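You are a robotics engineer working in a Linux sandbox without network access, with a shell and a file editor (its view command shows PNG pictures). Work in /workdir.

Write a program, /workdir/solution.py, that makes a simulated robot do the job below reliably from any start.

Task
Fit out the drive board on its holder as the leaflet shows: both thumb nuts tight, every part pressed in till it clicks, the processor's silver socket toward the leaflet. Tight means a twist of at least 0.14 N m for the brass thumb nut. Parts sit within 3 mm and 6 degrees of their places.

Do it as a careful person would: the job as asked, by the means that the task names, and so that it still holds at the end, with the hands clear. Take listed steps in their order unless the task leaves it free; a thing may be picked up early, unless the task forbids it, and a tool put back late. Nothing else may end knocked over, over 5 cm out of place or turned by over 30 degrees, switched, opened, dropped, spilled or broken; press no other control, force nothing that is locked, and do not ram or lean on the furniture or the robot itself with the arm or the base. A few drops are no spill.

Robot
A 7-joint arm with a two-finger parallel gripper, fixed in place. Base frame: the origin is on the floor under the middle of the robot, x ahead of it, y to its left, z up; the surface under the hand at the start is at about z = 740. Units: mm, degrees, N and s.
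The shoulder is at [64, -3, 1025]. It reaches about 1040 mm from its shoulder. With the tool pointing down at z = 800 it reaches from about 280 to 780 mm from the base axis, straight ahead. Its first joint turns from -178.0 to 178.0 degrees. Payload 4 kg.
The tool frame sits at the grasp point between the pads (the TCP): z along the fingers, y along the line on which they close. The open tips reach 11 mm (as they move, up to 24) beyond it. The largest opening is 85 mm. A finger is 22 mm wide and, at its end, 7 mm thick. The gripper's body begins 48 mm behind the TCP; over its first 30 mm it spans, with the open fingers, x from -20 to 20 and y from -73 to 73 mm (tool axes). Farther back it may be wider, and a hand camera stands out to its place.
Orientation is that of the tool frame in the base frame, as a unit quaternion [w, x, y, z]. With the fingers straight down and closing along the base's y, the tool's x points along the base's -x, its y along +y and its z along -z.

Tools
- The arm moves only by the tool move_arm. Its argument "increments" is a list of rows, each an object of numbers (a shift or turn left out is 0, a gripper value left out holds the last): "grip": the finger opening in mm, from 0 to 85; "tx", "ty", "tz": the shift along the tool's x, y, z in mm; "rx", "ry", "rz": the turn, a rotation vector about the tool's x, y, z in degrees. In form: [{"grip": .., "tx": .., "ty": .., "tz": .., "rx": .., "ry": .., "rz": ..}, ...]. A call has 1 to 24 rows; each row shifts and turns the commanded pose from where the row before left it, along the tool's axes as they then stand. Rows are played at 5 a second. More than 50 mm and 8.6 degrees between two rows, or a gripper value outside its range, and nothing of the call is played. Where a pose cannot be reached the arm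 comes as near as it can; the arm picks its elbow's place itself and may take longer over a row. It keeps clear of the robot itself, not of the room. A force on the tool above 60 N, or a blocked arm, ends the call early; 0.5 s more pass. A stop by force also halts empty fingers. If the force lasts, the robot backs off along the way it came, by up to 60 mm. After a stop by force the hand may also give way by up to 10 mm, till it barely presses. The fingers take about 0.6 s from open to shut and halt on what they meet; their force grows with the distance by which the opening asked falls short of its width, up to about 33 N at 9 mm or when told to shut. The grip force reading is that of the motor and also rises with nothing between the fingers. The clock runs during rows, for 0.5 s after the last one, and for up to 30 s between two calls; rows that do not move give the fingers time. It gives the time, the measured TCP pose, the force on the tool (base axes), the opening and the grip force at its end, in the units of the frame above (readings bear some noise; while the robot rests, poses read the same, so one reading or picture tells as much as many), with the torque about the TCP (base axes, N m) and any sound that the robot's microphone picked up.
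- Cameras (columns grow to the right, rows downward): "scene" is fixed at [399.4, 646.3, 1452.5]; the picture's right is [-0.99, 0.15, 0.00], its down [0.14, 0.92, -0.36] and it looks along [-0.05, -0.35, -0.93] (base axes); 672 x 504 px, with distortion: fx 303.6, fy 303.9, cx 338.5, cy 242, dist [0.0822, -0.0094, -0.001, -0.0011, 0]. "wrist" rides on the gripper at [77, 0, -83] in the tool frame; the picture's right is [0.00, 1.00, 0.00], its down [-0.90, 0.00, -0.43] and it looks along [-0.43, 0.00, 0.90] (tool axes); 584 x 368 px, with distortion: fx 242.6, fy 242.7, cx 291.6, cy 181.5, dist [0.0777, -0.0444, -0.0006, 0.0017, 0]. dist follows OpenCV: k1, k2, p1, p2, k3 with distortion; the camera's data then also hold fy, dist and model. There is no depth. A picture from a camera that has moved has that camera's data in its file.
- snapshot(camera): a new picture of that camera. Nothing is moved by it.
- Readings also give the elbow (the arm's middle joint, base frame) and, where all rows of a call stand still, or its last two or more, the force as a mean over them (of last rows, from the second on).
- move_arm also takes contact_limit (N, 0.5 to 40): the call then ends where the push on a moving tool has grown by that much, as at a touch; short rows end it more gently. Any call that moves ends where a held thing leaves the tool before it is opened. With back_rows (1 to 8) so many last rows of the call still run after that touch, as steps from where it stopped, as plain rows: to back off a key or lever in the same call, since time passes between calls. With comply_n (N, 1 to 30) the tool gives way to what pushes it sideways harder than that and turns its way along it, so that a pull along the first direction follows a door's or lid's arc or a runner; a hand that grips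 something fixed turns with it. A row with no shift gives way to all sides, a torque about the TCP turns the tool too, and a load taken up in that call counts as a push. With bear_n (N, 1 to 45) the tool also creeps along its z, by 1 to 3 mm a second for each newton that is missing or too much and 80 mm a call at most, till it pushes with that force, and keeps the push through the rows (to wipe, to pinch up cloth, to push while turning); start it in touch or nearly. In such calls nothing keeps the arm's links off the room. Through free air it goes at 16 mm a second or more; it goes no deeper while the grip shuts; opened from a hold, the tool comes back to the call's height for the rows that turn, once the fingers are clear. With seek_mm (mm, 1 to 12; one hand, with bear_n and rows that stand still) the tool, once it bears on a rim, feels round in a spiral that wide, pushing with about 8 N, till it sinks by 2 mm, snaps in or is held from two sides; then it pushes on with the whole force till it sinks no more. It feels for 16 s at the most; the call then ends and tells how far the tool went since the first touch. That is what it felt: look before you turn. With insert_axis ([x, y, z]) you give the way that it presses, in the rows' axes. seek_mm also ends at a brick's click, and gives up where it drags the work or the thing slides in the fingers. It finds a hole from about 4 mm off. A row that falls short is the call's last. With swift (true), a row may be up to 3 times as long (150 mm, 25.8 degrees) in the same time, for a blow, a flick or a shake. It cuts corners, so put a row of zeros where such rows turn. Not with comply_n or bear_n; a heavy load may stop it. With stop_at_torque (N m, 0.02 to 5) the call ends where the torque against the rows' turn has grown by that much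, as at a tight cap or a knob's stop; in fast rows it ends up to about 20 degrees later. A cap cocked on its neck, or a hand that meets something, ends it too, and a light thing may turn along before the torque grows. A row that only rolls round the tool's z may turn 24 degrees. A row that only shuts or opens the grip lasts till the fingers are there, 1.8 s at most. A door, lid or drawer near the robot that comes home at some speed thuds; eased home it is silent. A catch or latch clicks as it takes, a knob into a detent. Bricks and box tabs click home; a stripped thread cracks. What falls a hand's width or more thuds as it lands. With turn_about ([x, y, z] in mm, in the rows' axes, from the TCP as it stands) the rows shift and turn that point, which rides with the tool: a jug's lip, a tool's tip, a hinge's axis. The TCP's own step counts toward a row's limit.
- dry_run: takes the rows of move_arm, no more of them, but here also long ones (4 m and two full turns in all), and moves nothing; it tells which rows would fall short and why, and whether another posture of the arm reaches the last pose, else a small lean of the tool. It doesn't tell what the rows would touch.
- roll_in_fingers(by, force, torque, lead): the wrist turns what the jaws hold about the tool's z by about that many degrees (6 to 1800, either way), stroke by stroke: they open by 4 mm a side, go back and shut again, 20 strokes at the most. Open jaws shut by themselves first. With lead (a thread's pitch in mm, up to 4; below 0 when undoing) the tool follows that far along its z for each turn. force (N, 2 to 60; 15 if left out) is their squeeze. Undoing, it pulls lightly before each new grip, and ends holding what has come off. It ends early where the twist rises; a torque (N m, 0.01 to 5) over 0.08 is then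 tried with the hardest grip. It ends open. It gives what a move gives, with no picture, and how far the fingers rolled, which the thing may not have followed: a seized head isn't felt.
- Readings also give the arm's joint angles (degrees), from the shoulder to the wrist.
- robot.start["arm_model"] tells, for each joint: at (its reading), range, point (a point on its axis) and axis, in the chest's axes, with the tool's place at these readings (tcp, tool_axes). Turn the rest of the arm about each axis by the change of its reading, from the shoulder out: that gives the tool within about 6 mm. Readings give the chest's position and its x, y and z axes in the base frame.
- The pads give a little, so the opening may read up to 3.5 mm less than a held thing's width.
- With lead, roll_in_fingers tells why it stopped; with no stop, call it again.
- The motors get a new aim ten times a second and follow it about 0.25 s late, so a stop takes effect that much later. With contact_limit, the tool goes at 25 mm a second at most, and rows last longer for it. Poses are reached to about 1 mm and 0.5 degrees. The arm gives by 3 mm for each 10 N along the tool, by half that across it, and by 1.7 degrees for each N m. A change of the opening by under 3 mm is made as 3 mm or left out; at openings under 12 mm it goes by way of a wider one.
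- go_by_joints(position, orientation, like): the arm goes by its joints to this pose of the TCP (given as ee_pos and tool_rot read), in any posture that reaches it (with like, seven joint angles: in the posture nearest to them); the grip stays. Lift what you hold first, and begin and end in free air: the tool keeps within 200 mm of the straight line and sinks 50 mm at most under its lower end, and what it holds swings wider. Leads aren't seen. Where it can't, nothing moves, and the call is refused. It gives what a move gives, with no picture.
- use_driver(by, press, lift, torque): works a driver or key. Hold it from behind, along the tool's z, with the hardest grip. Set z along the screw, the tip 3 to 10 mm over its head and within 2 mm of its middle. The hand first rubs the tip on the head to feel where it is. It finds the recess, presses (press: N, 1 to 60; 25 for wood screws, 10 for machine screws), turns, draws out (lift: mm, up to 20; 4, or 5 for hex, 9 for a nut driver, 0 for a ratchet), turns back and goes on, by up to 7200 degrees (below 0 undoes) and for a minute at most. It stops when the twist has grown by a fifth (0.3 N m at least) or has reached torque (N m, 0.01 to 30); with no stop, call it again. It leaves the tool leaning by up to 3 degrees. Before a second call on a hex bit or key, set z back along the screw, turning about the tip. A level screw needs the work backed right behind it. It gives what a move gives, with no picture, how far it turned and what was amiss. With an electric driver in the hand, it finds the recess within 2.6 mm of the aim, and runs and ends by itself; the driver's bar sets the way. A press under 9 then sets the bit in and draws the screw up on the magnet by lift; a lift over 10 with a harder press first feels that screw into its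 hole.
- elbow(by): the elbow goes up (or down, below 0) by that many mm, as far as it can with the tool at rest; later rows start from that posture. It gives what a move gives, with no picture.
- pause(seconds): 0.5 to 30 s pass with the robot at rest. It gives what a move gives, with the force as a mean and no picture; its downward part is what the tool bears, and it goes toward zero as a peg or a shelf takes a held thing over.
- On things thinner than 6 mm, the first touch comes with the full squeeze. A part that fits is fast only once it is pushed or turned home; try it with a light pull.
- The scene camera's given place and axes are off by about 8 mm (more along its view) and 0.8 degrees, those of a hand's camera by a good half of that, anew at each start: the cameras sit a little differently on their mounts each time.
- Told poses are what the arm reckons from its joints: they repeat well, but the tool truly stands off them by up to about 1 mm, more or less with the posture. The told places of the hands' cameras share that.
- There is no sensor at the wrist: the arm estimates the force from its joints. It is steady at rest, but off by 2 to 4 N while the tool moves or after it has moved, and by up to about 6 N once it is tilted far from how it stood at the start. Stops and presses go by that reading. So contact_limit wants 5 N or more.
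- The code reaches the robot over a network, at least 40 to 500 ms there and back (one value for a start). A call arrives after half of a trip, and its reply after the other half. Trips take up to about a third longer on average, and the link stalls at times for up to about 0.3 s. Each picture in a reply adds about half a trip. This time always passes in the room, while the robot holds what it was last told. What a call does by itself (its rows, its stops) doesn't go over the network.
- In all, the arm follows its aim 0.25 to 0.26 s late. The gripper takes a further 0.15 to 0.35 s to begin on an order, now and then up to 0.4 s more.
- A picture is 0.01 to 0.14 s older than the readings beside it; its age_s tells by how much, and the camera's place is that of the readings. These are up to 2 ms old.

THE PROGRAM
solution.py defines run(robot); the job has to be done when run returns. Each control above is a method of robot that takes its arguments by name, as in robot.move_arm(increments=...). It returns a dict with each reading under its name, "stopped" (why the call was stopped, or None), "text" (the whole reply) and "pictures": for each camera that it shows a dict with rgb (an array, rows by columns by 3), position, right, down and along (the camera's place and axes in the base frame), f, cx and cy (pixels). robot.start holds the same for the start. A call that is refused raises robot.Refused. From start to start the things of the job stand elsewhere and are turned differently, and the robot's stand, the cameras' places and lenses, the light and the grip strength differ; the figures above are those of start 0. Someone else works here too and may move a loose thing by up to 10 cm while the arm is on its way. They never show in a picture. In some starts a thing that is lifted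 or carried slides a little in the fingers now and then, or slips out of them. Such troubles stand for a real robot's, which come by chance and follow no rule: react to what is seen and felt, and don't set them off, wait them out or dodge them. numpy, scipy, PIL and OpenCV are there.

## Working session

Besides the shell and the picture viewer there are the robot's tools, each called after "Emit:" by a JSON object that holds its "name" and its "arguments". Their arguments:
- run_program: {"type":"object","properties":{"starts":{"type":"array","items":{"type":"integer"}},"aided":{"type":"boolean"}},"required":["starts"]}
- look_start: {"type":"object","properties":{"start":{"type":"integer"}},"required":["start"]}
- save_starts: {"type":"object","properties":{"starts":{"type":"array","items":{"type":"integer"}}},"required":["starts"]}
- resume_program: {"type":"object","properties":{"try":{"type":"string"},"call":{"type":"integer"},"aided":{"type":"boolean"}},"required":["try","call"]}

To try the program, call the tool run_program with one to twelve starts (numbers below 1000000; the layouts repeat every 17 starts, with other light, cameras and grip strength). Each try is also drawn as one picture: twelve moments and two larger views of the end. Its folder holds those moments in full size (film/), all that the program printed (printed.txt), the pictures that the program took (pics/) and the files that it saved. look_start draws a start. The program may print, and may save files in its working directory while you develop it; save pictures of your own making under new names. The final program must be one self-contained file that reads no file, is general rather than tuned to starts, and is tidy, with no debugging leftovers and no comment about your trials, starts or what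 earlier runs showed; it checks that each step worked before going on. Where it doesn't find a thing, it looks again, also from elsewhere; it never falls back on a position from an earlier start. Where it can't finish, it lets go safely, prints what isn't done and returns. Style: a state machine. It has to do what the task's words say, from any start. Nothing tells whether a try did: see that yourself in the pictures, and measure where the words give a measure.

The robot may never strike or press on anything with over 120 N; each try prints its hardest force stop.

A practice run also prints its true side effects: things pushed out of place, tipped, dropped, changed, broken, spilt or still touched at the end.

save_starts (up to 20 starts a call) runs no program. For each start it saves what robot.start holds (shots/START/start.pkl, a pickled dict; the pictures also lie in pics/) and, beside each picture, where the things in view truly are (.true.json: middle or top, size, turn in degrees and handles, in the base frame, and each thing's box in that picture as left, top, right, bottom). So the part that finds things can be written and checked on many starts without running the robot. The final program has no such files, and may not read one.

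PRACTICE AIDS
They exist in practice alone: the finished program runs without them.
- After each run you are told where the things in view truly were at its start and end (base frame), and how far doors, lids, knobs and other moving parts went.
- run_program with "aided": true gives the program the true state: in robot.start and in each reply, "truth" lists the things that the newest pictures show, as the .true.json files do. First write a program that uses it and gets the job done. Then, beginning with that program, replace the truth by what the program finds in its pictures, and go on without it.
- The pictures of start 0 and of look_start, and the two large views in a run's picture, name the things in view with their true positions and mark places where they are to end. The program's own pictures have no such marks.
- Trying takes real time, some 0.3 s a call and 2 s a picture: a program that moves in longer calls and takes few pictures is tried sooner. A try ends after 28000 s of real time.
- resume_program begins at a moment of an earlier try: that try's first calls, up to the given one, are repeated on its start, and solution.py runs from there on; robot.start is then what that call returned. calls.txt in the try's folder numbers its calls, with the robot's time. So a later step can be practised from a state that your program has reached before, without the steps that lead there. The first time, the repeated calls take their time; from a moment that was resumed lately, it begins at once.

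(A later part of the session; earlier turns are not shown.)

```bash
cd /workdir/dev; cat src/80_job.py
```

```text
# ---------------------------------------------------------------------------
# The job, as a state machine: each state is a method that returns the next state
# ---------------------------------------------------------------------------

# Places on the table to look at, as distance and bearings from the shoulder.
SURVEYS = (((560, (56, 22, -12)), (780, (-10, 15, 40, 62)), (340, (50, -5))),
           ((450, (-25, 5, 35, 70)), (670, (72, 48, 26, 3, -22)), (860, (-5, 18, 40))))
# Heading, height and lean of the hand for the views of the holder.
ROUND_THE_HOLDER = ((-135, 170, 0), (-45, 170, 0), (45, 170, 0), (135, 170, 0), (135, 70, 0), (45, 70, 0), (-45, 70, 0),
                    (-135, 70, 0), (-90, 90, 25), (-90, 90, -35), (90, 90, -35), (90, 90, 25))
# Place along the board, and lean of the hand, for the views of the board after each step.
OVER_THE_BOARD = ((-95, 0), (0, -35), (95, 0))
CLOSE_UP, WIDE_VIEW, SURVEY_VIEW = 155, 240, 340
NUT_PITCH, NUT_TURNS, ROLL_START = 0.8, 6, 55
LIGHT_SQUEEZE, HARD_SQUEEZE, FIRM_TORQUE, ENOUGH_TORQUE = 15, 60, 0.25, 0.15
# Rising pushes, each with the size of its wiggle, that coax a part into its socket.
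COAXING = ((5, 0), (5, 2), (7, 2.5), (9, 3.5), (11, 3.5), (13, 3), (15, 2.5))
KNOB_TURNS = (0, 30, 60, 90, 120, 150, 135, 105, 75, 45, 15, -15)
# How ill a match may fit, in the first, second and last round of a search.
FLAW_LIMITS = (0.75, 0.8, 0.9)
PICKS_PER_STEP, MISHAPS_PER_STEP = 12, 10


def ring(radius, count):
    return [radius * toward(360 * index / count) for index in range(count)]


class GiveUp(Exception):
    """The present step can't be done."""


class Job:
    def __init__(self, robot):
        self.robot, self.arm = robot, Arm(robot)
        self.optics = Optics(robot.start["pictures"]["wrist"])
        self.ground, self.surveyed, self.surveys = Ground(), [], 0
        self.holder = self.board = None
        self.todo, self.done = list(STEPS), []
        self.known, self.album = [], []
        self.part = self.last_seen = self.close_up = self.move = self.hold = None
        self.picks = self.mishaps = self.clicks = 0
        self.turn_known = True
        self.room = self.map_room()

    def run(self):
        state = self.begin
        while state:
            try:
                state = state()
            except (Interrupted, self.robot.Refused) as trouble:
                print(f"Interrupted: {trouble}")
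                self.mishaps += 1
                state = self.recover if self.mishaps < MISHAPS_PER_STEP else self.finish
            except GiveUp as reason:
                print(f"Giving up: {reason}")
                state = self.finish

    # What is where

    @property
    def step(self):
        return self.todo[0]

    @property
    def seat(self):
        if self.step.kind is BOARDS:
            return raised(self.holder, POST_TOP + BOARD_THICKNESS)
        return self.board @ self.step.seat

    def furniture(self):
        return [(shape, pose) for shape, pose in ((HOLDER, self.holder), (BOARD, self.board)) if pose is not None]

    def bodies(self):
        return self.furniture() + [(step.kind.shape, self.board @ step.seat) for step in self.done[1:]]

    def bodies_near(self, spot):
        return [(shape, pose) for shape, pose in self.furniture() if apart(pose[:3, 3], spot) < 190]

    def map_room(self, slack=0, with_board=True):
        bodies = [(shape, pose) for shape, pose in self.bodies() if shape is not BOARD or with_board]
        return Room(self.arm.kinematics, self.ground, self.ground.heights(bodies, self.holder, slack))

    # Getting about and looking

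    def travel(self, pose, opening=None):
        points = hand_points(round(self.arm.opening), round(max(opening or 0, self.arm.opening)))
        if self.hold is not None:
            points = np.vstack([points, carry(self.hold, self.step.kind.shape.corners), self.held_bulk()])
        for _ in range(2):
            self.arm.follow(self.room.route(self.arm.aim, pose, points) + [pose], opening=opening)
            if self.arm.arrived():
                return
        raise Interrupted("the arm fell short of a pose")

    def take_posture(self):
        """Goes by the joints to the usual posture, high over the table."""
        outward = np.clip(bearing(self.arm.pose[:3, 3] - self.arm.kinematics.shoulder), -20, 60)
        self.arm.by_joints(downward((*(self.arm.kinematics.shoulder + 430 * toward(outward))[:2], TABLE + 270), outward))

    def held_bulk(self):
        shape = self.step.kind.shape
        return carry(self.hold, lattice(*zip(shape.low, shape.high), 25))

    def look(self):
        view = View(self.robot.snapshot(camera="wrist")["pictures"]["wrist"], self.optics)
        self.arm.seen_at(view.hand)
        return view

    def look_at(self, spot, distance, opening=None, **how):
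        self.travel(self.room.lookout(spot, distance, round(opening or self.arm.opening), self.optics.mount, **how), opening)
        return self.look()

    def note(self, view):
        self.ground.add(view, self.bodies())
        self.room = self.map_room()
        return view

    def look_over_table(self):
        views = []
        for distance, bearings in SURVEYS[self.surveys % len(SURVEYS)]:
            for angle in bearings:
                spot = np.array([*(self.arm.kinematics.shoulder + distance * toward(angle))[:2], TABLE])
                views.append(self.look_at(spot, SURVEY_VIEW))
                self.ground.add(views[-1], self.bodies())
        self.surveys += 1
        self.room = self.map_room()
        return views

    def look_over_board(self):
        return [self.look_at(carry(self.board, (along, -8, 10)), WIDE_VIEW - 10, like=downward(np.zeros(3), bearing(self.board[:3, 1]), lean))
                for along, lean in OVER_THE_BOARD]

    # States: getting to know the table

    def begin(self):
        self.take_posture()
        return self.survey

    def survey(self):
        if self.surveys >= 3:
            raise GiveUp("the holder is not to be seen")
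        self.surveyed += self.look_over_table()
        return self.measure_holder if self.ground.holders() else self.survey

    def measure_holder(self):
        holder = self.ground.holders()[0]
        if holder[0, 1] < 0:
            holder = holder @ turn(Z, 180)
        self.holder, views = holder, []
        self.ground.wipe(HOLDER, holder, 8)
        self.room = self.map_room()
        for heading, height, lean in ROUND_THE_HOLDER:
            pose = downward(holder[:3, 3] + height * Z, bearing(holder[:3, 3] - self.arm.kinematics.shoulder) + heading, lean)
            if self.room.clears(pose, 85):
                self.travel(pose)
                views.append(self.look())
        self.holder, error = calibrate(views + [view for view in self.surveyed if view.shows(holder[:3, 3], -20)], holder)
        if len(views) < 6 or error > 0.6:
            self.holder, self.optics.mount = None, TOLD_MOUNT
            return self.survey
        self.ground = Ground()
        for view in self.surveyed + views[:4]:
            self.ground.add(view, self.bodies())
        self.ground.wipe(HOLDER, self.holder, 4)
        self.room = self.map_room()
        return self.find

    # States: finding the step's part

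    def find(self):
        if self.step.kind is BOARDS:
            return self.find_board
        for spot, limit in self.leads():
            pose = self.examine(spot, limit)
            if pose is not None:
                self.part = pose
                self.last_seen = carry(self.part, self.step.kind.shape.middle)
                self.turn_known = self.step.kind is not BUZZERS
                return self.plan
        raise GiveUp(f"the {self.step.name} is not to be seen")

    def find_board(self):
        self.board = None
        views = self.surveyed if self.last_seen is None else [self.look_at(np.array([*self.last_seen[:2], TABLE]), SURVEY_VIEW + 40)]
        for _ in range(3):
            for guess in boards_in(views):
                view = self.look_at(guess[:3, 3], WIDE_VIEW + 20)
                pose = search_board(view, raised(guess, BOARD_THICKNESS))
                if pose is not None:
                    self.part = self.board = pose
                    self.last_seen = pose[:3, 3]
                    self.ground.wipe(BOARD, pose, 6)
                    self.note(view)
                    return self.plan
            views = self.look_over_table()
        raise GiveUp("the board is not to be seen")

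    def leads(self):
        """Places where the part may lie, the likeliest first, each with the flaw that a match there may have.

        When they run out, the table is looked over again."""
        kind = self.step.kind
        if self.last_seen is not None:
            yield self.last_seen, FLAW_LIMITS[0]
            for swing in (0, 90):
                self.note(self.look_at(self.last_seen, WIDE_VIEW + 40, swing=swing))
        yield from [(spot, FLAW_LIMITS[0]) for spot, other in self.known if other is kind]
        centre, reach = (self.holder[:3, 3], 340) if self.last_seen is None else (self.last_seen, 130)
        for attempt, limit in enumerate(FLAW_LIMITS):
            if attempt > 0:
                self.look_over_table()
                reach = 340
            tried = [spot for spot, other in self.known if other is not kind and attempt == 0]
            for _ in range(8 + 8 * (kind.colour in ("black", "white"))):
                spots = [spot for spot in self.ground.candidates(kind.colour, self.holder, centre, reach)
                         if all(apart(spot, other) > 16 for other in tried)]
                if not spots:
                    break
                tried.append(spots[0])
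                yield spots[0], limit

    def examine(self, spot, limit):
        """Looks closely at a spot; returns the pose of the step's part if that is what lies there."""
        kind = self.step.kind
        self.known = [(place, other) for place, other in self.known if apart(place, spot) > 12]
        view = self.close_up = self.note(self.look_at(np.array([*spot[:2], TABLE]), CLOSE_UP))
        spot = self.ground.middle(spot, kind.colour, norm(kind.shape.high - kind.shape.low) / 2)
        if spot is None:
            return None
        rivals = [other for other in RIVALS if other is not kind and self.ground.hints(spot, other.colour)]
        handled = self.last_seen is not None
        expected = self.part if self.part is not None and apart(carry(self.part, kind.shape.middle), spot) < 10 else None
        matches = recognise(view, self.bodies_near(spot), spot, kind, rivals, expected, handled)
        if not matches:
            return None
        best = matches[0]
        if best.flaw > (1 if expected is not None else limit if handled or lies_as_usual(best) else limit - 0.45):
            return None
        if best.kind is not kind:
            self.known.append((spot, best.kind))
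            return None
        if kind.same_side(best.pose, expected) if expected is not None else lies_as_usual(best) and not handled:
            return best.pose
        return self.second_look(spot, [match.pose for match in matches if match.kind is kind][:5])

    def second_look(self, spot, poses):
        """Decides between the likeliest poses of a part that has tumbled, by a slanting look at it."""
        kind, bodies = self.step.kind, self.bodies_near(spot)
        slanting = [downward(spot + 90 * Z, heading, 35) for heading in range(0, 360, 30)]
        slanting = max(slanting, key=lambda pose: self.room.kinematics.leeway(pose) + 100 * self.room.clears(pose, 30))
        views = [self.look_at(spot, CLOSE_UP, like=slanting), self.close_up]
        matches = judge(views, bodies, spot, [(kind, polish(views, bodies, kind, pose)) for pose in poses])
        return matches[0].pose if matches else poses[0]

    # States: taking it

    def plan(self):
        self.picks += 1
        if self.picks > PICKS_PER_STEP:
            raise GiveUp(f"the {self.step.name} won't go in")
        self.move = self.choose_move()
        if not self.move.to_seat:
            self.note(self.look_at(self.move.goal[:3, 3], WIDE_VIEW))
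            self.move = self.choose_move()
        return self.pick

    def choose_move(self):
        kind = self.step.kind
        self.ground.wipe(kind.shape, self.part, 5)
        for slack in (0, 2, 5):
            self.room = self.map_room(slack)
            room = self.map_room(slack, with_board=False) if kind is BOARDS else self.room
            move = Planner(room, kind, self.seat, self.holder).next_move(self.part, self.turn_known)
            if move:
                return move
        raise GiveUp(f"there is no way to take the {self.step.name}")

    def pick(self):
        kind, grasp, part = self.step.kind, self.move.grasp, self.move.part
        view = self.look_at(carry(part, kind.shape.middle), WIDE_VIEW - 50 if kind is BOARDS else CLOSE_UP,
                            spread_for(grasp.width), like=part @ grasp.tool)
        part = self.still_there(view, part)
        if part is None:
            return self.find
        self.take(part, np.ptp(carry(part, kind.shape.corners)[:, 2]) < 8)
        if kind is BOARDS:
            self.board = None
            self.room = self.map_room()
        elif self.move.to_seat:
            self.hold = shift(self.slide(self.look())[0] * X) @ self.hold
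        if self.move.to_seat:
            return self.align
        return self.read_pins if not self.turn_known and on_end(part) and shows_pins(grasp) else self.set_down

    def take(self, part, by_touch=False):
        """Closes the fingers on the part in that pose; with by_touch, at the height at which they feel the table."""
        grasp = self.move.grasp
        tool = part @ grasp.tool
        self.travel(backed(tool, 24))
        if by_touch:
            lift = self.feel_table(tool, grasp.width)
            tool, part = raised(tool, lift), raised(part, lift)
        else:
            self.arm.settle(tool, 0.3 if self.move.to_seat else 0.6, contact_limit=12)
            if self.arm.pose[2, 3] > tool[2, 3] + 2:
                raise Interrupted("the fingers stand on something")
        with contextlib.suppress(Interrupted):
            self.arm.grip(grasp.width - 4)
        self.arm.grip(0)
        if not -(2 if self.move.to_seat else 0.6 * grasp.width) < self.arm.opening - grasp.width < 2.5:
            raise Interrupted(f"the fingers did not close on the {self.step.name}")
        self.hold = nudge(difference(self.arm.pose, tool) * (1, 0, 1, 0, 1, 0)) @ inverse(grasp.tool)
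        self.move = self.move._replace(part=part)

    def slide(self, view):
        """How far the held part shows off its place along the pads, and by how much tilted."""
        shape = self.step.kind.shape
        seen = held_pose(view, shape, self.hold, self.arm.opening)
        return (carry(seen, shape.middle) - carry(self.hold, shape.middle))[0], rotation_vector(seen @ inverse(self.hold))[1]

    def still_there(self, view, part):
        """The part's pose as the last look before the grasp shows it; None if it has been moved."""
        kind = self.step.kind
        if kind is BOARDS:
            pose, _ = locate_board(view, part, (2, 2, 1, 0.3, 0.3, 1))
            return pose if shows_board(view, pose) else None
        spot = carry(part, kind.shape.middle)
        bodies = self.bodies_near(spot)
        pose = polish([view], bodies, kind, part)
        matches = judge([view], bodies, np.array([*spot[:2], TABLE]), [(kind, pose)])
        if not matches or matches[0].flaw > 1 or norm(difference(part, pose)[:3]) > 3.5:
            return None
        return pose if -view.camera[2, 2] > 0.8 else polish([view, self.close_up], bodies, kind, part)

    def feel_table(self, tool, width):
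        """Lowers the open fingers round a flat part till they touch the table, and lifts them just off it.

        Returns how much higher than expected the table is."""
        lowest = carry(tool, hand_points(width, width))[:, 2].min() - TABLE
        self.arm.settle(raised(tool, 3), 0.5, contact_limit=12)
        self.arm.rise(-6, step=2)
        touch = self.arm.pose[2, 3] + (tip_reach(width) - tip_reach(spread_for(width))) * -tool[2, 2]
        lift = touch + lowest - tool[2, 3]
        if abs(lift) > 2.5:
            raise Interrupted("the fingers stand on something")
        self.arm.rise(touch + lowest - self.arm.aim[2, 3])
        return lift

    # States: leaving it on the table

    def set_down(self):
        self.leave(self.move.goal)
        return self.find

    def read_pins(self):
        """Finds how a round part is turned, from its pins against the bare table, and sets it down."""
        goal = self.move.goal
        for swing in (0, 60, -60):
            view = self.look_at(np.array([*goal[:2, 3], TABLE]), WIDE_VIEW, swing=swing, rise=-0.2)
            yaw, match = turn_of_pins(view, self.hold, self.arm.opening)
            if match > 0.75:
                self.leave(goal)
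                self.part, self.turn_known = goal @ turn(Z, yaw), True
                return self.plan
        raise Interrupted("the buzzer's pins do not show")

    def leave(self, goal):
        tool = goal @ self.move.grasp.tool
        self.travel(raised(tool, 24))
        self.arm.lower(raised(tool, -1), 12)
        self.part, self.last_seen = goal, carry(goal, self.step.kind.shape.middle)
        if self.step.kind is BOARDS:
            self.board = goal
        self.let_go()

    def let_go(self, spare=SPREAD):
        self.hold = None
        self.arm.grip(min(self.arm.opening + spare, 85))
        self.room = self.map_room()

    # States: fitting it

    def align(self):
        """Looks at the seat, and at the part in the fingers, from the posture in which it will go in."""
        kind = self.step.kind
        tool = self.move.goal @ inverse(self.hold)
        if kind is BOARDS:
            self.travel(raised(tool, 35))
            view = self.look()
            across = abs(self.hold[1, :3])
            pose, _ = locate_board(view, view.hand @ self.hold, np.r_[3 - 2.7 * across, 0.1 + 3 * across], searches=(8, 4, 2.5))
            if not shows_board(view, pose) or norm(difference(view.hand @ self.hold, pose)[3:]) > 4:
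                raise Interrupted("the board has slid in the fingers")
            self.hold = inverse(view.hand) @ pose
            return self.insert
        goal = inverse(self.board) @ self.move.goal
        view = self.look_at(self.seat[:3, 3], CLOSE_UP, like=tool)
        slide, tilt = self.slide(view)
        if abs(slide) > 1.3 or (abs(tilt) > 8 and kind is not BUZZERS):
            raise Interrupted(f"the {self.step.name} has slid in the fingers")
        board, share = locate_board(view, self.board, (1.5, 1.5, 0.5, 0.1, 0.1, 0.2), self.standing())
        if share > 0.4:
            self.board = board
        self.move = self.move._replace(goal=self.board @ goal)
        return self.insert

    def standing(self):
        """The solids of the fitted parts, by their sockets."""
        return {tuple(step.seat[:2, 3].astype(int)): shifted(step.kind.shape.solids, *step.seat[:3, 3]) for step in self.done[1:]}

    def insert(self):
        """Tries the part at its seat and at places close by. The knob, whose bore is hidden, is also tried at other turns."""
        kind, goal = self.step.kind, self.move.goal
        self.travel(raised(goal @ inverse(self.hold), kind.entry + 10))
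        self.clicks = self.arm.clicks
        if kind is KNOBS:
            sense = -1 if self.arm.joints[6] > 0 else 1
            for angle, offset in zip(KNOB_TURNS, [np.zeros(3)] * 6 + ring(1, 6)):
                self.move = self.move._replace(goal=goal @ turn(Z, sense * angle))
                if self.sinks(shift(offset) @ self.move.goal, COAXING[:4], 3.2):
                    return self.press
        elif any(self.sinks(shift(offset) @ goal, COAXING, 2.2) for offset in [np.zeros(3)] + ring(1.7, 4)):
            return {BOARDS: self.lay_board, NUTS: self.leave_on_stud}.get(kind, self.press)
        raise Interrupted(f"the {self.step.name} does not find its seat")

    def sinks(self, place, pushes, depth):
        """Sets the part on a place and wiggles it under rising pushes. Lifts it off again unless it goes in that deep."""
        kind, tool = self.step.kind, place @ inverse(self.hold)
        self.arm.settle(raised(tool, kind.entry + 2), 0.35, 0.2 if kind is BOARDS else 0.5, 3)
        self.arm.rise(-2.5)
        for force, wiggle in pushes:
            self.bear(tool, min(self.height(), kind.entry), force, wiggle)
            if self.height() < kind.entry - 3.2:
                break
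        if self.height() < kind.entry - depth or self.clicked:
            return True
        self.arm.follow([self.arm.pose, raised(self.arm.pose, 5)])
        return False

    @property
    def clicked(self):
        return self.arm.clicks > self.clicks

    def height(self):
        """How far the held part is over its seat."""
        return (self.arm.pose @ self.hold)[2, 3] - self.move.goal[2, 3]

    def bear(self, tool, height, force, wiggle=0):
        self.arm.bear(raised(tool, height), force, wiggle, self.seat[:3, 3] + height * Z)

    def push(self, tool, forces, wiggle):
        """Pushes down harder and harder till it clicks, sees the part home, and takes the push off."""
        for force in forces:
            home = self.clicked
            self.bear(tool, self.arm.pose[2, 3] - tool[2, 3], force, 0 if home or force == forces[0] else wiggle)
            if home:
                break
        self.arm.move(self.arm.pose)

    def lay_board(self):
        tool = self.move.goal @ inverse(self.hold)
        for wiggle in (0, 1.5, 2.5):
            self.bear(tool, max(0, self.height() - 8), 6, wiggle)
            if self.height() < 1.5:
                break
        if self.height() > 3:
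            raise Interrupted("the board sticks on the studs")
        self.arm.move(self.arm.pose)
        self.board = self.seat
        self.let_go()
        view = self.look_at(self.board[:3, 3], WIDE_VIEW - 40)
        board, share = locate_board(view, self.board, (2, 2, 2, 2, 2, 1))
        error = difference(self.seat, board)
        if share < 0.5 or norm(error[:3]) > 2.5 or norm(error[3:]) > 2:
            self.board = board
            raise Interrupted("the board is not down on its posts")
        self.board = self.seat @ nudge(error * (1, 1, 0, 0, 0, 1))
        return self.next_step

    def leave_on_stud(self):
        self.bear(self.move.goal @ inverse(self.hold), 5, 6)
        self.arm.move(self.arm.pose)
        self.let_go()
        return self.tighten

    def tighten(self):
        """Runs the nut down, turns it as firmly as the fingers can, and checks the twist that it takes."""
        tool = self.move.goal @ self.move.grasp.tool
        self.last_seen = self.seat[:3, 3]
        tool = tool @ turn(Z, self.arm.kinematics.joints(tool)[6] - ROLL_START)
        for turns_left in range(NUT_TURNS, 0, -2):
            self.arm.roll(raised(tool, NUT_PITCH * turns_left - 1), 720, LIGHT_SQUEEZE, FIRM_TORQUE, NUT_PITCH)
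        for _ in range(8):
            self.arm.roll(tool, 140, HARD_SQUEEZE, FIRM_TORQUE, NUT_PITCH)
            if self.arm.roll(tool, 45, HARD_SQUEEZE, ENOUGH_TORQUE, NUT_PITCH):
                return self.next_step
        raise GiveUp(f"the {self.step.name} does not get tight")

    def press(self):
        self.push(self.move.goal @ inverse(self.hold), (13, 16, 19, 22), 1.5)
        self.let_go(6)
        return self.next_step if self.clicked else self.press_with_tips

    def press_with_tips(self):
        goal, kind = self.move.goal, self.step.kind
        tips = downward(carry(goal, (0, 0, kind.shape.high[2] + tip_reach(0))), bearing(goal[:3, 1]) + 180)
        self.travel(raised(tips, 25))
        self.arm.grip(0)
        self.arm.settle(raised(tips, kind.entry + 2), 0.5)
        self.arm.lower(raised(tips, -1), 6)
        self.push(tips, (12, 18, 25, 32, 36), 1)
        if not self.clicked:
            raise GiveUp(f"the {self.step.name} does not click")
        return self.next_step

    def next_step(self):
        self.done.append(self.todo.pop(0))
        print(f"Fitted: {self.done[-1].name}")
        self.part = self.last_seen = self.move = None
        self.picks, self.mishaps, self.clicks = 0, 0, self.arm.clicks
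        self.album, self.room = [], self.map_room()
        if not self.todo:
            return self.finish
        self.album = self.look_over_board()
        return self.find

    # States: when something has gone wrong, and the end

    def recover(self):
        """Puts what is still held back on the table, or else lets go, and looks for the part anew."""
        if self.hold is not None:
            self.arm.grip(0)
            if self.arm.opening > 2:
                self.leave(self.move.part)
                return self.find
            self.last_seen = self.arm.pose[:3, 3]
        self.let_go()
        with contextlib.suppress(Interrupted):
            self.arm.move(self.arm.kinematics.drawn_in(backed(self.arm.aim, 30)))
        if self.arm.contorted:
            self.take_posture()
        return self.survey if self.holder is None else self.check_board if self.album else self.find

    def check_board(self):
        """Looks whether the part has fallen on the board, or stands in its seat."""
        kind, views = self.step.kind, []
        for earlier in self.album:
            self.travel(earlier.hand)
            views.append(self.look())
        match = stray_match(views, self.album, kind, self.board, BOARD.solids + sum(self.standing().values(), []))
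        if match is None or match.flaw > 0.75:
            return self.find
        self.part, self.last_seen = match.pose, carry(match.pose, kind.shape.middle)
        if (abs(carry(inverse(self.holder), self.last_seen)[:2]) > HOLDER_SIZE / 2 + 12).any():
            self.part = None
            return self.find
        off = difference(self.seat, self.part)
        if self.move and self.move.to_seat and norm(off[:2]) < 2 and off[2] < kind.entry - 2 and self.part[2, 2] > 0.98:
            self.travel(raised(self.move.goal @ self.move.grasp.tool, 30), spread_for(self.move.grasp.width))
            return self.tighten if kind is NUTS else self.next_step if self.clicked else self.press_with_tips
        return self.retrieve

    def retrieve(self):
        """Takes a stray part off the board and leaves it on the table."""
        self.move = Planner(self.room, self.step.kind, self.seat, self.holder).retrieval(self.part)
        if self.move is None:
            raise GiveUp(f"the {self.step.name} lies on the board where the fingers can't get at it")
        self.travel(raised(backed(self.part @ self.move.grasp.tool, 24), 25), spread_for(self.move.grasp.width))
        self.take(self.part)
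        self.move = self.move._replace(part=self.move.goal)
        self.leave(self.move.goal)
        self.part = None
        return self.find

    def finish(self):
        try:
            if self.hold is not None:
                self.leave(self.move.part)
            self.arm.move(self.arm.kinematics.drawn_in(raised(self.arm.aim, 60)))
            self.travel(downward(self.arm.kinematics.shoulder + 420 * toward(45) - 60 * Z, 45), 85)
        except (Interrupted, self.robot.Refused) as trouble:
            print(f"Interrupted: {trouble}")
        print("Not done: " + ", ".join(step.name for step in self.todo) if self.todo else "All steps are done.")


def run(robot):
    Job(robot).run()
```

```bash
cd /workdir/dev; cat h1.py o_goon.py o_drop.py o_fastnut.py o_pick.py o_x.py; cat lg2.sh lg.sh
```

```text
# ---- development hooks ----
import pickle, sys, time
np.set_printoptions(suppress=True, precision=2, linewidth=170)
import builtins, traceback
_F = open('dbg.txt', 'w')
def print(*a, **k):
    builtins.print(*a, file=_F, flush=True)
    if str(a[0]).startswith(('Not done', 'All steps', 'Giving')): builtins.print(*a)
LOG = []; DEV = dict(t=0, truth=None, calls=0)
def _wrap(cls, name, after=None, before=None):
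    old = getattr(cls, name)
    def new(self, *a, **k):
        if before: before(self, *a, **k)
        r = old(self, *a, **k)
        if after: after(self, r, *a, **k)
        return r
    new.__name__ = name
    setattr(cls, name, new)
_PLAIN = ('t:', 'ee_pos', 'tool_rot', 'force', 'torque', 'gripper_width', 'grip_force', 'joint angles', 'elbow', 'chest', 'heard', 'mean force', 'joints allow')
def _take(arm, r, reply):
    DEV['t'] = reply['t']; DEV['reply'] = reply; DEV['gf'] = reply['grip_force']
    odd = [l for l in reply.get('text', '').split('\n') if l and not l.startswith(_PLAIN)]
    if odd and reply['t'] > 0 and 'fingers rolled' not in reply: print('   text', reply['t'], ' / '.join(odd)[:260])
    if reply.get('heard'): print('   heard', reply['heard'], reply['t'])
_wrap(Arm, 'take', _take)
_KEY = {'board': 'drive board', 'thumb nut': 'nut', 'fuse': 'yellow fuse', 'red driver': 'red motor', 'purple driver': 'purple motor', 'white driver': 'white motor', 'terminal block': 'terminal', 'relay': 'orange relay'}
def _true(job, pose):
    k = job.step.kind; c = carry(pose, k.shape.middle)
    T = [t for t in DEV['truth'] or [] if _KEY.get(k.name, k.name) in t['name']]
    if not T: return ''
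    t = min(T, key=lambda t: norm(t['centre'] - c))
    return f"err {c - t['centre']} yaw {t['yaw']} tilt {t['tilt']}"
def _look(job):
    r = job.robot.snapshot(camera='wrist'); p = r['pictures']['wrist']; DEV['truth'] = r.get('truth')
    view = View(p, job.optics); job.arm.seen_at(view.hand)
    f = sys._getframe(1); names = []
    while f and len(names) < 4: names.append(f.f_code.co_name); f = f.f_back
    name = [n for n in names if n not in ('look_at', 'new', 'note')][0]
    cv2.imwrite('v%03d.png' % len(LOG), p['rgb'][:, :, ::-1])
    LOG.append(dict(name=name, step=len(job.done), pic={k: v for k, v in p.items() if k != 'rgb'}, hold=job.hold, part=job.part, board=job.board, holder=job.holder, opening=job.arm.opening,
                    truth=DEV['truth'], mount=job.optics.mount, t=DEV['t'], goal=job.move.goal if job.move else None, taken=job.move.part if job.move else None))
    pickle.dump(LOG, open('log.pkl', 'wb'))
    return view
Job.look = _look
def _state(name):
    _wrap(Job, name, before=lambda job: print(f"[{DEV['t']:.0f} v{len(LOG)}] {name} {job.step.name if job.todo else ''}", flush=True))
for _n in 'survey measure_holder recover finish'.split(): _state(_n)
_wrap(Job, 'measure_holder', lambda job, r: print('   holder', job.holder[:3, 3] if job.holder is not None else None, job.optics.mount[:3, 3] - TOLD_MOUNT[:3, 3]))
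_rec = recognise
def recognise(view, bodies, spot, kind, rivals, *a):
    t0 = time.process_time(); M = _rec(view, bodies, spot, kind, rivals, *a); m = M[0] if M else None
    print(f"   v{len(LOG)-1} want {kind.name} at {spot[:2]}:", (m.kind.name, round(m.flaw, 2), 'up', m.pose[2, :3]) if m else None)
    return M
def _plan(job, r):
    m = job.move; a, b = m.part @ m.grasp.tool, m.goal @ m.grasp.tool
    print(f"[{DEV['t']:.0f}] plan {job.step.name}: {'FIT' if m.to_seat else 'put'} c{m.cost:.0f} w{m.grasp.width} lean {lean_of(a):.0f}>{lean_of(b):.0f} from {m.part[:2,3]} to {m.goal[:2,3]}", flush=True)
_wrap(Job, 'plan', _plan)
_jd = judge
def judge(*a):
    r = _jd(*a); DEV['flaw'] = r[0].flaw if r else None; DEV['flaws'] = [round(float(m.flaw), 2) for m in r[:2]]; return r
_lb = locate_board
def locate_board(*a, **k):
    r = _lb(*a, **k); DEV['share'] = r[1]; DEV['bd'] = difference(a[1], r[0]); return r
_wrap(Job, 'still_there', lambda job, r, view, part: print(f"   v{len(LOG)-1} refit", None if r is None else (difference(part, r), _true(job, r)), 'flaw', round(DEV.get('flaw') or 0, 2)))
_wrap(Job, 'feel_table', lambda job, r, *a: print('   table', round(r, 2)))
def _pick(job, r):
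    job.hold is not None and print('   gripped', job.arm.opening, round(DEV['gf']), difference(inverse(job.move.grasp.tool), job.hold))
_wrap(Job, 'pick', _pick)
#_wrap(Job, 'pick', lambda job, r: job.hold is not None and print('   gripped', job.arm.opening, difference(inverse(job.move.grasp.tool), job.hold)))
_wrap(Job, 'align', lambda job, r: print(f"   v{len(LOG)-1} align share {DEV['share']:.2f}", DEV['bd'], job.arm.opening, _true(job, job.arm.pose @ job.hold) if job.hold is not None else ''))
def _bear(job, r, tool, height, force, wiggle=0):
    arm = job.arm; p = job.seat[:3, 3] + height * Z
    ref = carry(arm.pose @ inverse(tool), job.seat[:3, 3]) - job.seat[:3, 3]
    print(f"   {sys._getframe(2).f_code.co_name.replace('sinks', 'insert')} {force} {wiggle} at {ref.round(1)} F {arm.force} w {arm.opening}")
_wrap(Job, 'bear', _bear)
def _rolled(arm, r, reply):
    if 'fingers rolled' in reply: DEV['roll'] = reply
_wrap(Arm, 'take', _rolled)
def _roll(arm, r, pose, *a):
    R = DEV['roll']; y = ''
    if DEV['truth'] is not None and a[0] < 700:
        y = [(t['centre'][2], t['yaw']) for t in DEV['job'].robot.snapshot(camera='wrist')['truth'] if 'nut' in t['name'] and apart(np.array(t['centre']), pose[:3, 3]) < 10]
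    print('   roll', a[:3], R['fingers rolled'], r, (R['stopped'] or '')[:30] if not r else '', R['joint angles'][2::4], y)
_wrap(Arm, 'roll', _roll)
_tp = turn_of_pins
def turn_of_pins(view, hold, opening):
    r = _tp(view, hold, opening); job = DEV['job']
    T = [t for e in LOG if e['truth'] for t in e['truth'] if 'buzzer' in t['name'] and t['tilt'] < 3 and t['centre'][2] < 751]
    print('   pins', r[0], round(r[1], 2), 'err', T and round(wrap(2 * (r[0] - T[-1]['yaw'] + bearing(job.move.part[:3, 0]))) / 2))
    return r
_wrap(Job, 'second_look', lambda job, r, spot, poses: print('   second', DEV.get('flaws'), r[2, :3], _true(job, r)))
_wrap(Job, 'slide', lambda job, r, view: print(f"   v{len(LOG)-1} slide {r[0]:.1f} tilt {r[1]:.0f}"))
_arrived = Arm.arrived
def _arr(arm):
    e = difference(arm.aim, arm.pose); r = _arrived(arm)
    if not r: print('   short', DEV['t'], e, arm.pose[:3, 3], DEV['reply']['joint angles'], arm.kinematics.joints(arm.pose))
    return r
Arm.arrived = _arr
_wrap(Job, 'run', before=lambda job: DEV.update(job=job), after=lambda job, r: print('end t', DEV['t'], 'cpu', round(time.process_time())))
_run = run
def run(robot):
    try: _run(robot)
    except Exception:
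        print(traceback.format_exc()[-1500:]); builtins.print('CRASH')
_sm = stray_match
def stray_match(views, earlier, kind, board, solids):
    t0 = time.process_time(); m = _sm(views, earlier, kind, board, solids)
    print(f"   v{len(LOG)-3} stray", m and (round(m.flaw, 2), carry(inverse(board) @ m.pose, kind.shape.middle), 'tilt', round(angle_between(m.pose[:3, 2], Z)), _true(DEV['job'], m.pose)), '%.0fs' % (time.process_time() - t0))
    return m
_wrap(Planner, 'retrieval', lambda p, m, pose: print('   retrieval', m and (round(m.cost), m.grasp.width, 'lean', round(lean_of(pose @ m.grasp.tool)), 'side', round((pose @ m.grasp.tool)[2, 1], 2))))
_wrap(Job, 'retrieve', lambda job, r: print('   retrieved'))
_wrap(Job, 'take', lambda job, r, *a: sys._getframe(2).f_code.co_name == 'retrieve' and print('   took', job.arm.opening))

def _run_on(self):
    DEV['job'] = self
    state = self.begin
    while state:
        try:
            state = state()
        except (Interrupted, self.robot.Refused) as trouble:
            print(f"Interrupted: {trouble}")
            self.mishaps += 1
            state = self.recover if self.mishaps < 4 else self.next_step
            if state == self.next_step and self.hold is not None: self.let_go()
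        except GiveUp as reason:
            print(f"Giving up: {reason}")
            state = self.next_step if self.holder is not None else self.finish
    print('end t', DEV['t'], 'cpu', round(time.process_time()))
Job.run = _run_on

_align = Job.align
def _dropping(job):
    n = len(job.done); rng = DEV.setdefault('rng', np.random.default_rng(int(abs(job.holder[0, 3] * 1000))))
    if DEV.setdefault('dropped', {}).get(n, 0) >= DEV.get('drops', 1): return _align(job)
    DEV['dropped'][n] = DEV['dropped'].get(n, 0) + 1
    tool = job.move.goal @ inverse(job.hold)
    if job.step.kind is BOARDS:
        pose = shift(rng.uniform(-60, 30), rng.uniform(-30, 90), 36) @ moved_about(tool, tool[:3, 3], np.r_[0, 0, 0, 0, 0, rng.uniform(-30, 30)])
    else:
        at = carry(job.board, (rng.uniform(-75, 75), rng.uniform(-52, 52), rng.uniform(42, 62)))
        pose = moved_about(shift(at - job.seat[:3, 3]) @ tool, at, np.r_[0, 0, 0, 0, 0, rng.uniform(-30, 30)])
    if job.arm.kinematics.leeway(pose) < 0: pose = raised(tool, 45)
    job.travel(pose)
    job.arm.grip(job.arm.opening + 12)
    print('DROP', job.step.name)
    job.arm.rise(15)
    raise Interrupted('dropped on purpose')
Job.align = _dropping

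def _fast(job):
    tool = job.move.goal @ job.move.grasp.tool
    tool = tool @ turn(Z, job.arm.kinematics.joints(tool)[6] - ROLL_START)
    job.arm.roll(raised(tool, NUT_PITCH * 6 - 1), 360, LIGHT_SQUEEZE, FIRM_TORQUE, NUT_PITCH)
    return job.next_step
Job.tighten = _fast

def _only(*indices):
    old = Job.__init__
    def new(job, robot):
        old(job, robot); job.todo = [STEPS[i] for i in indices]
    Job.__init__ = new
_only(0, 1, 8, 7)
#!/bin/bash
W=${W:-140} /workdir/dev/lg.sh "$@" | grep -v "^ insert\|^ roll\|^ push\|slide\|^ gripped\|align share\|heard snap\|^ lay_board\|^ leave_on\|dropped on purpose\|recover\|^ table\|^ pins\|refit (\|^ holder\|survey board\|measure_holder"
#!/bin/bash
# compact log: lg.sh run from-pattern to-pattern
grep -v "text [0-9.]* joints allow[^/]*$" /workdir/runs/$1/dbg.txt | sed -E 's/np\.float64\(([^)]*)\)/\1/g; s/array\(//g; s/ +/ /g; s/\[ /[/g; s/ \]/]/g; s/0\. /0 /g; s/0\.\]/0]/g' | sed -n "/${2:-.}/,/${3:-XXXX}/p" | cut -c1-${W:-150}
```

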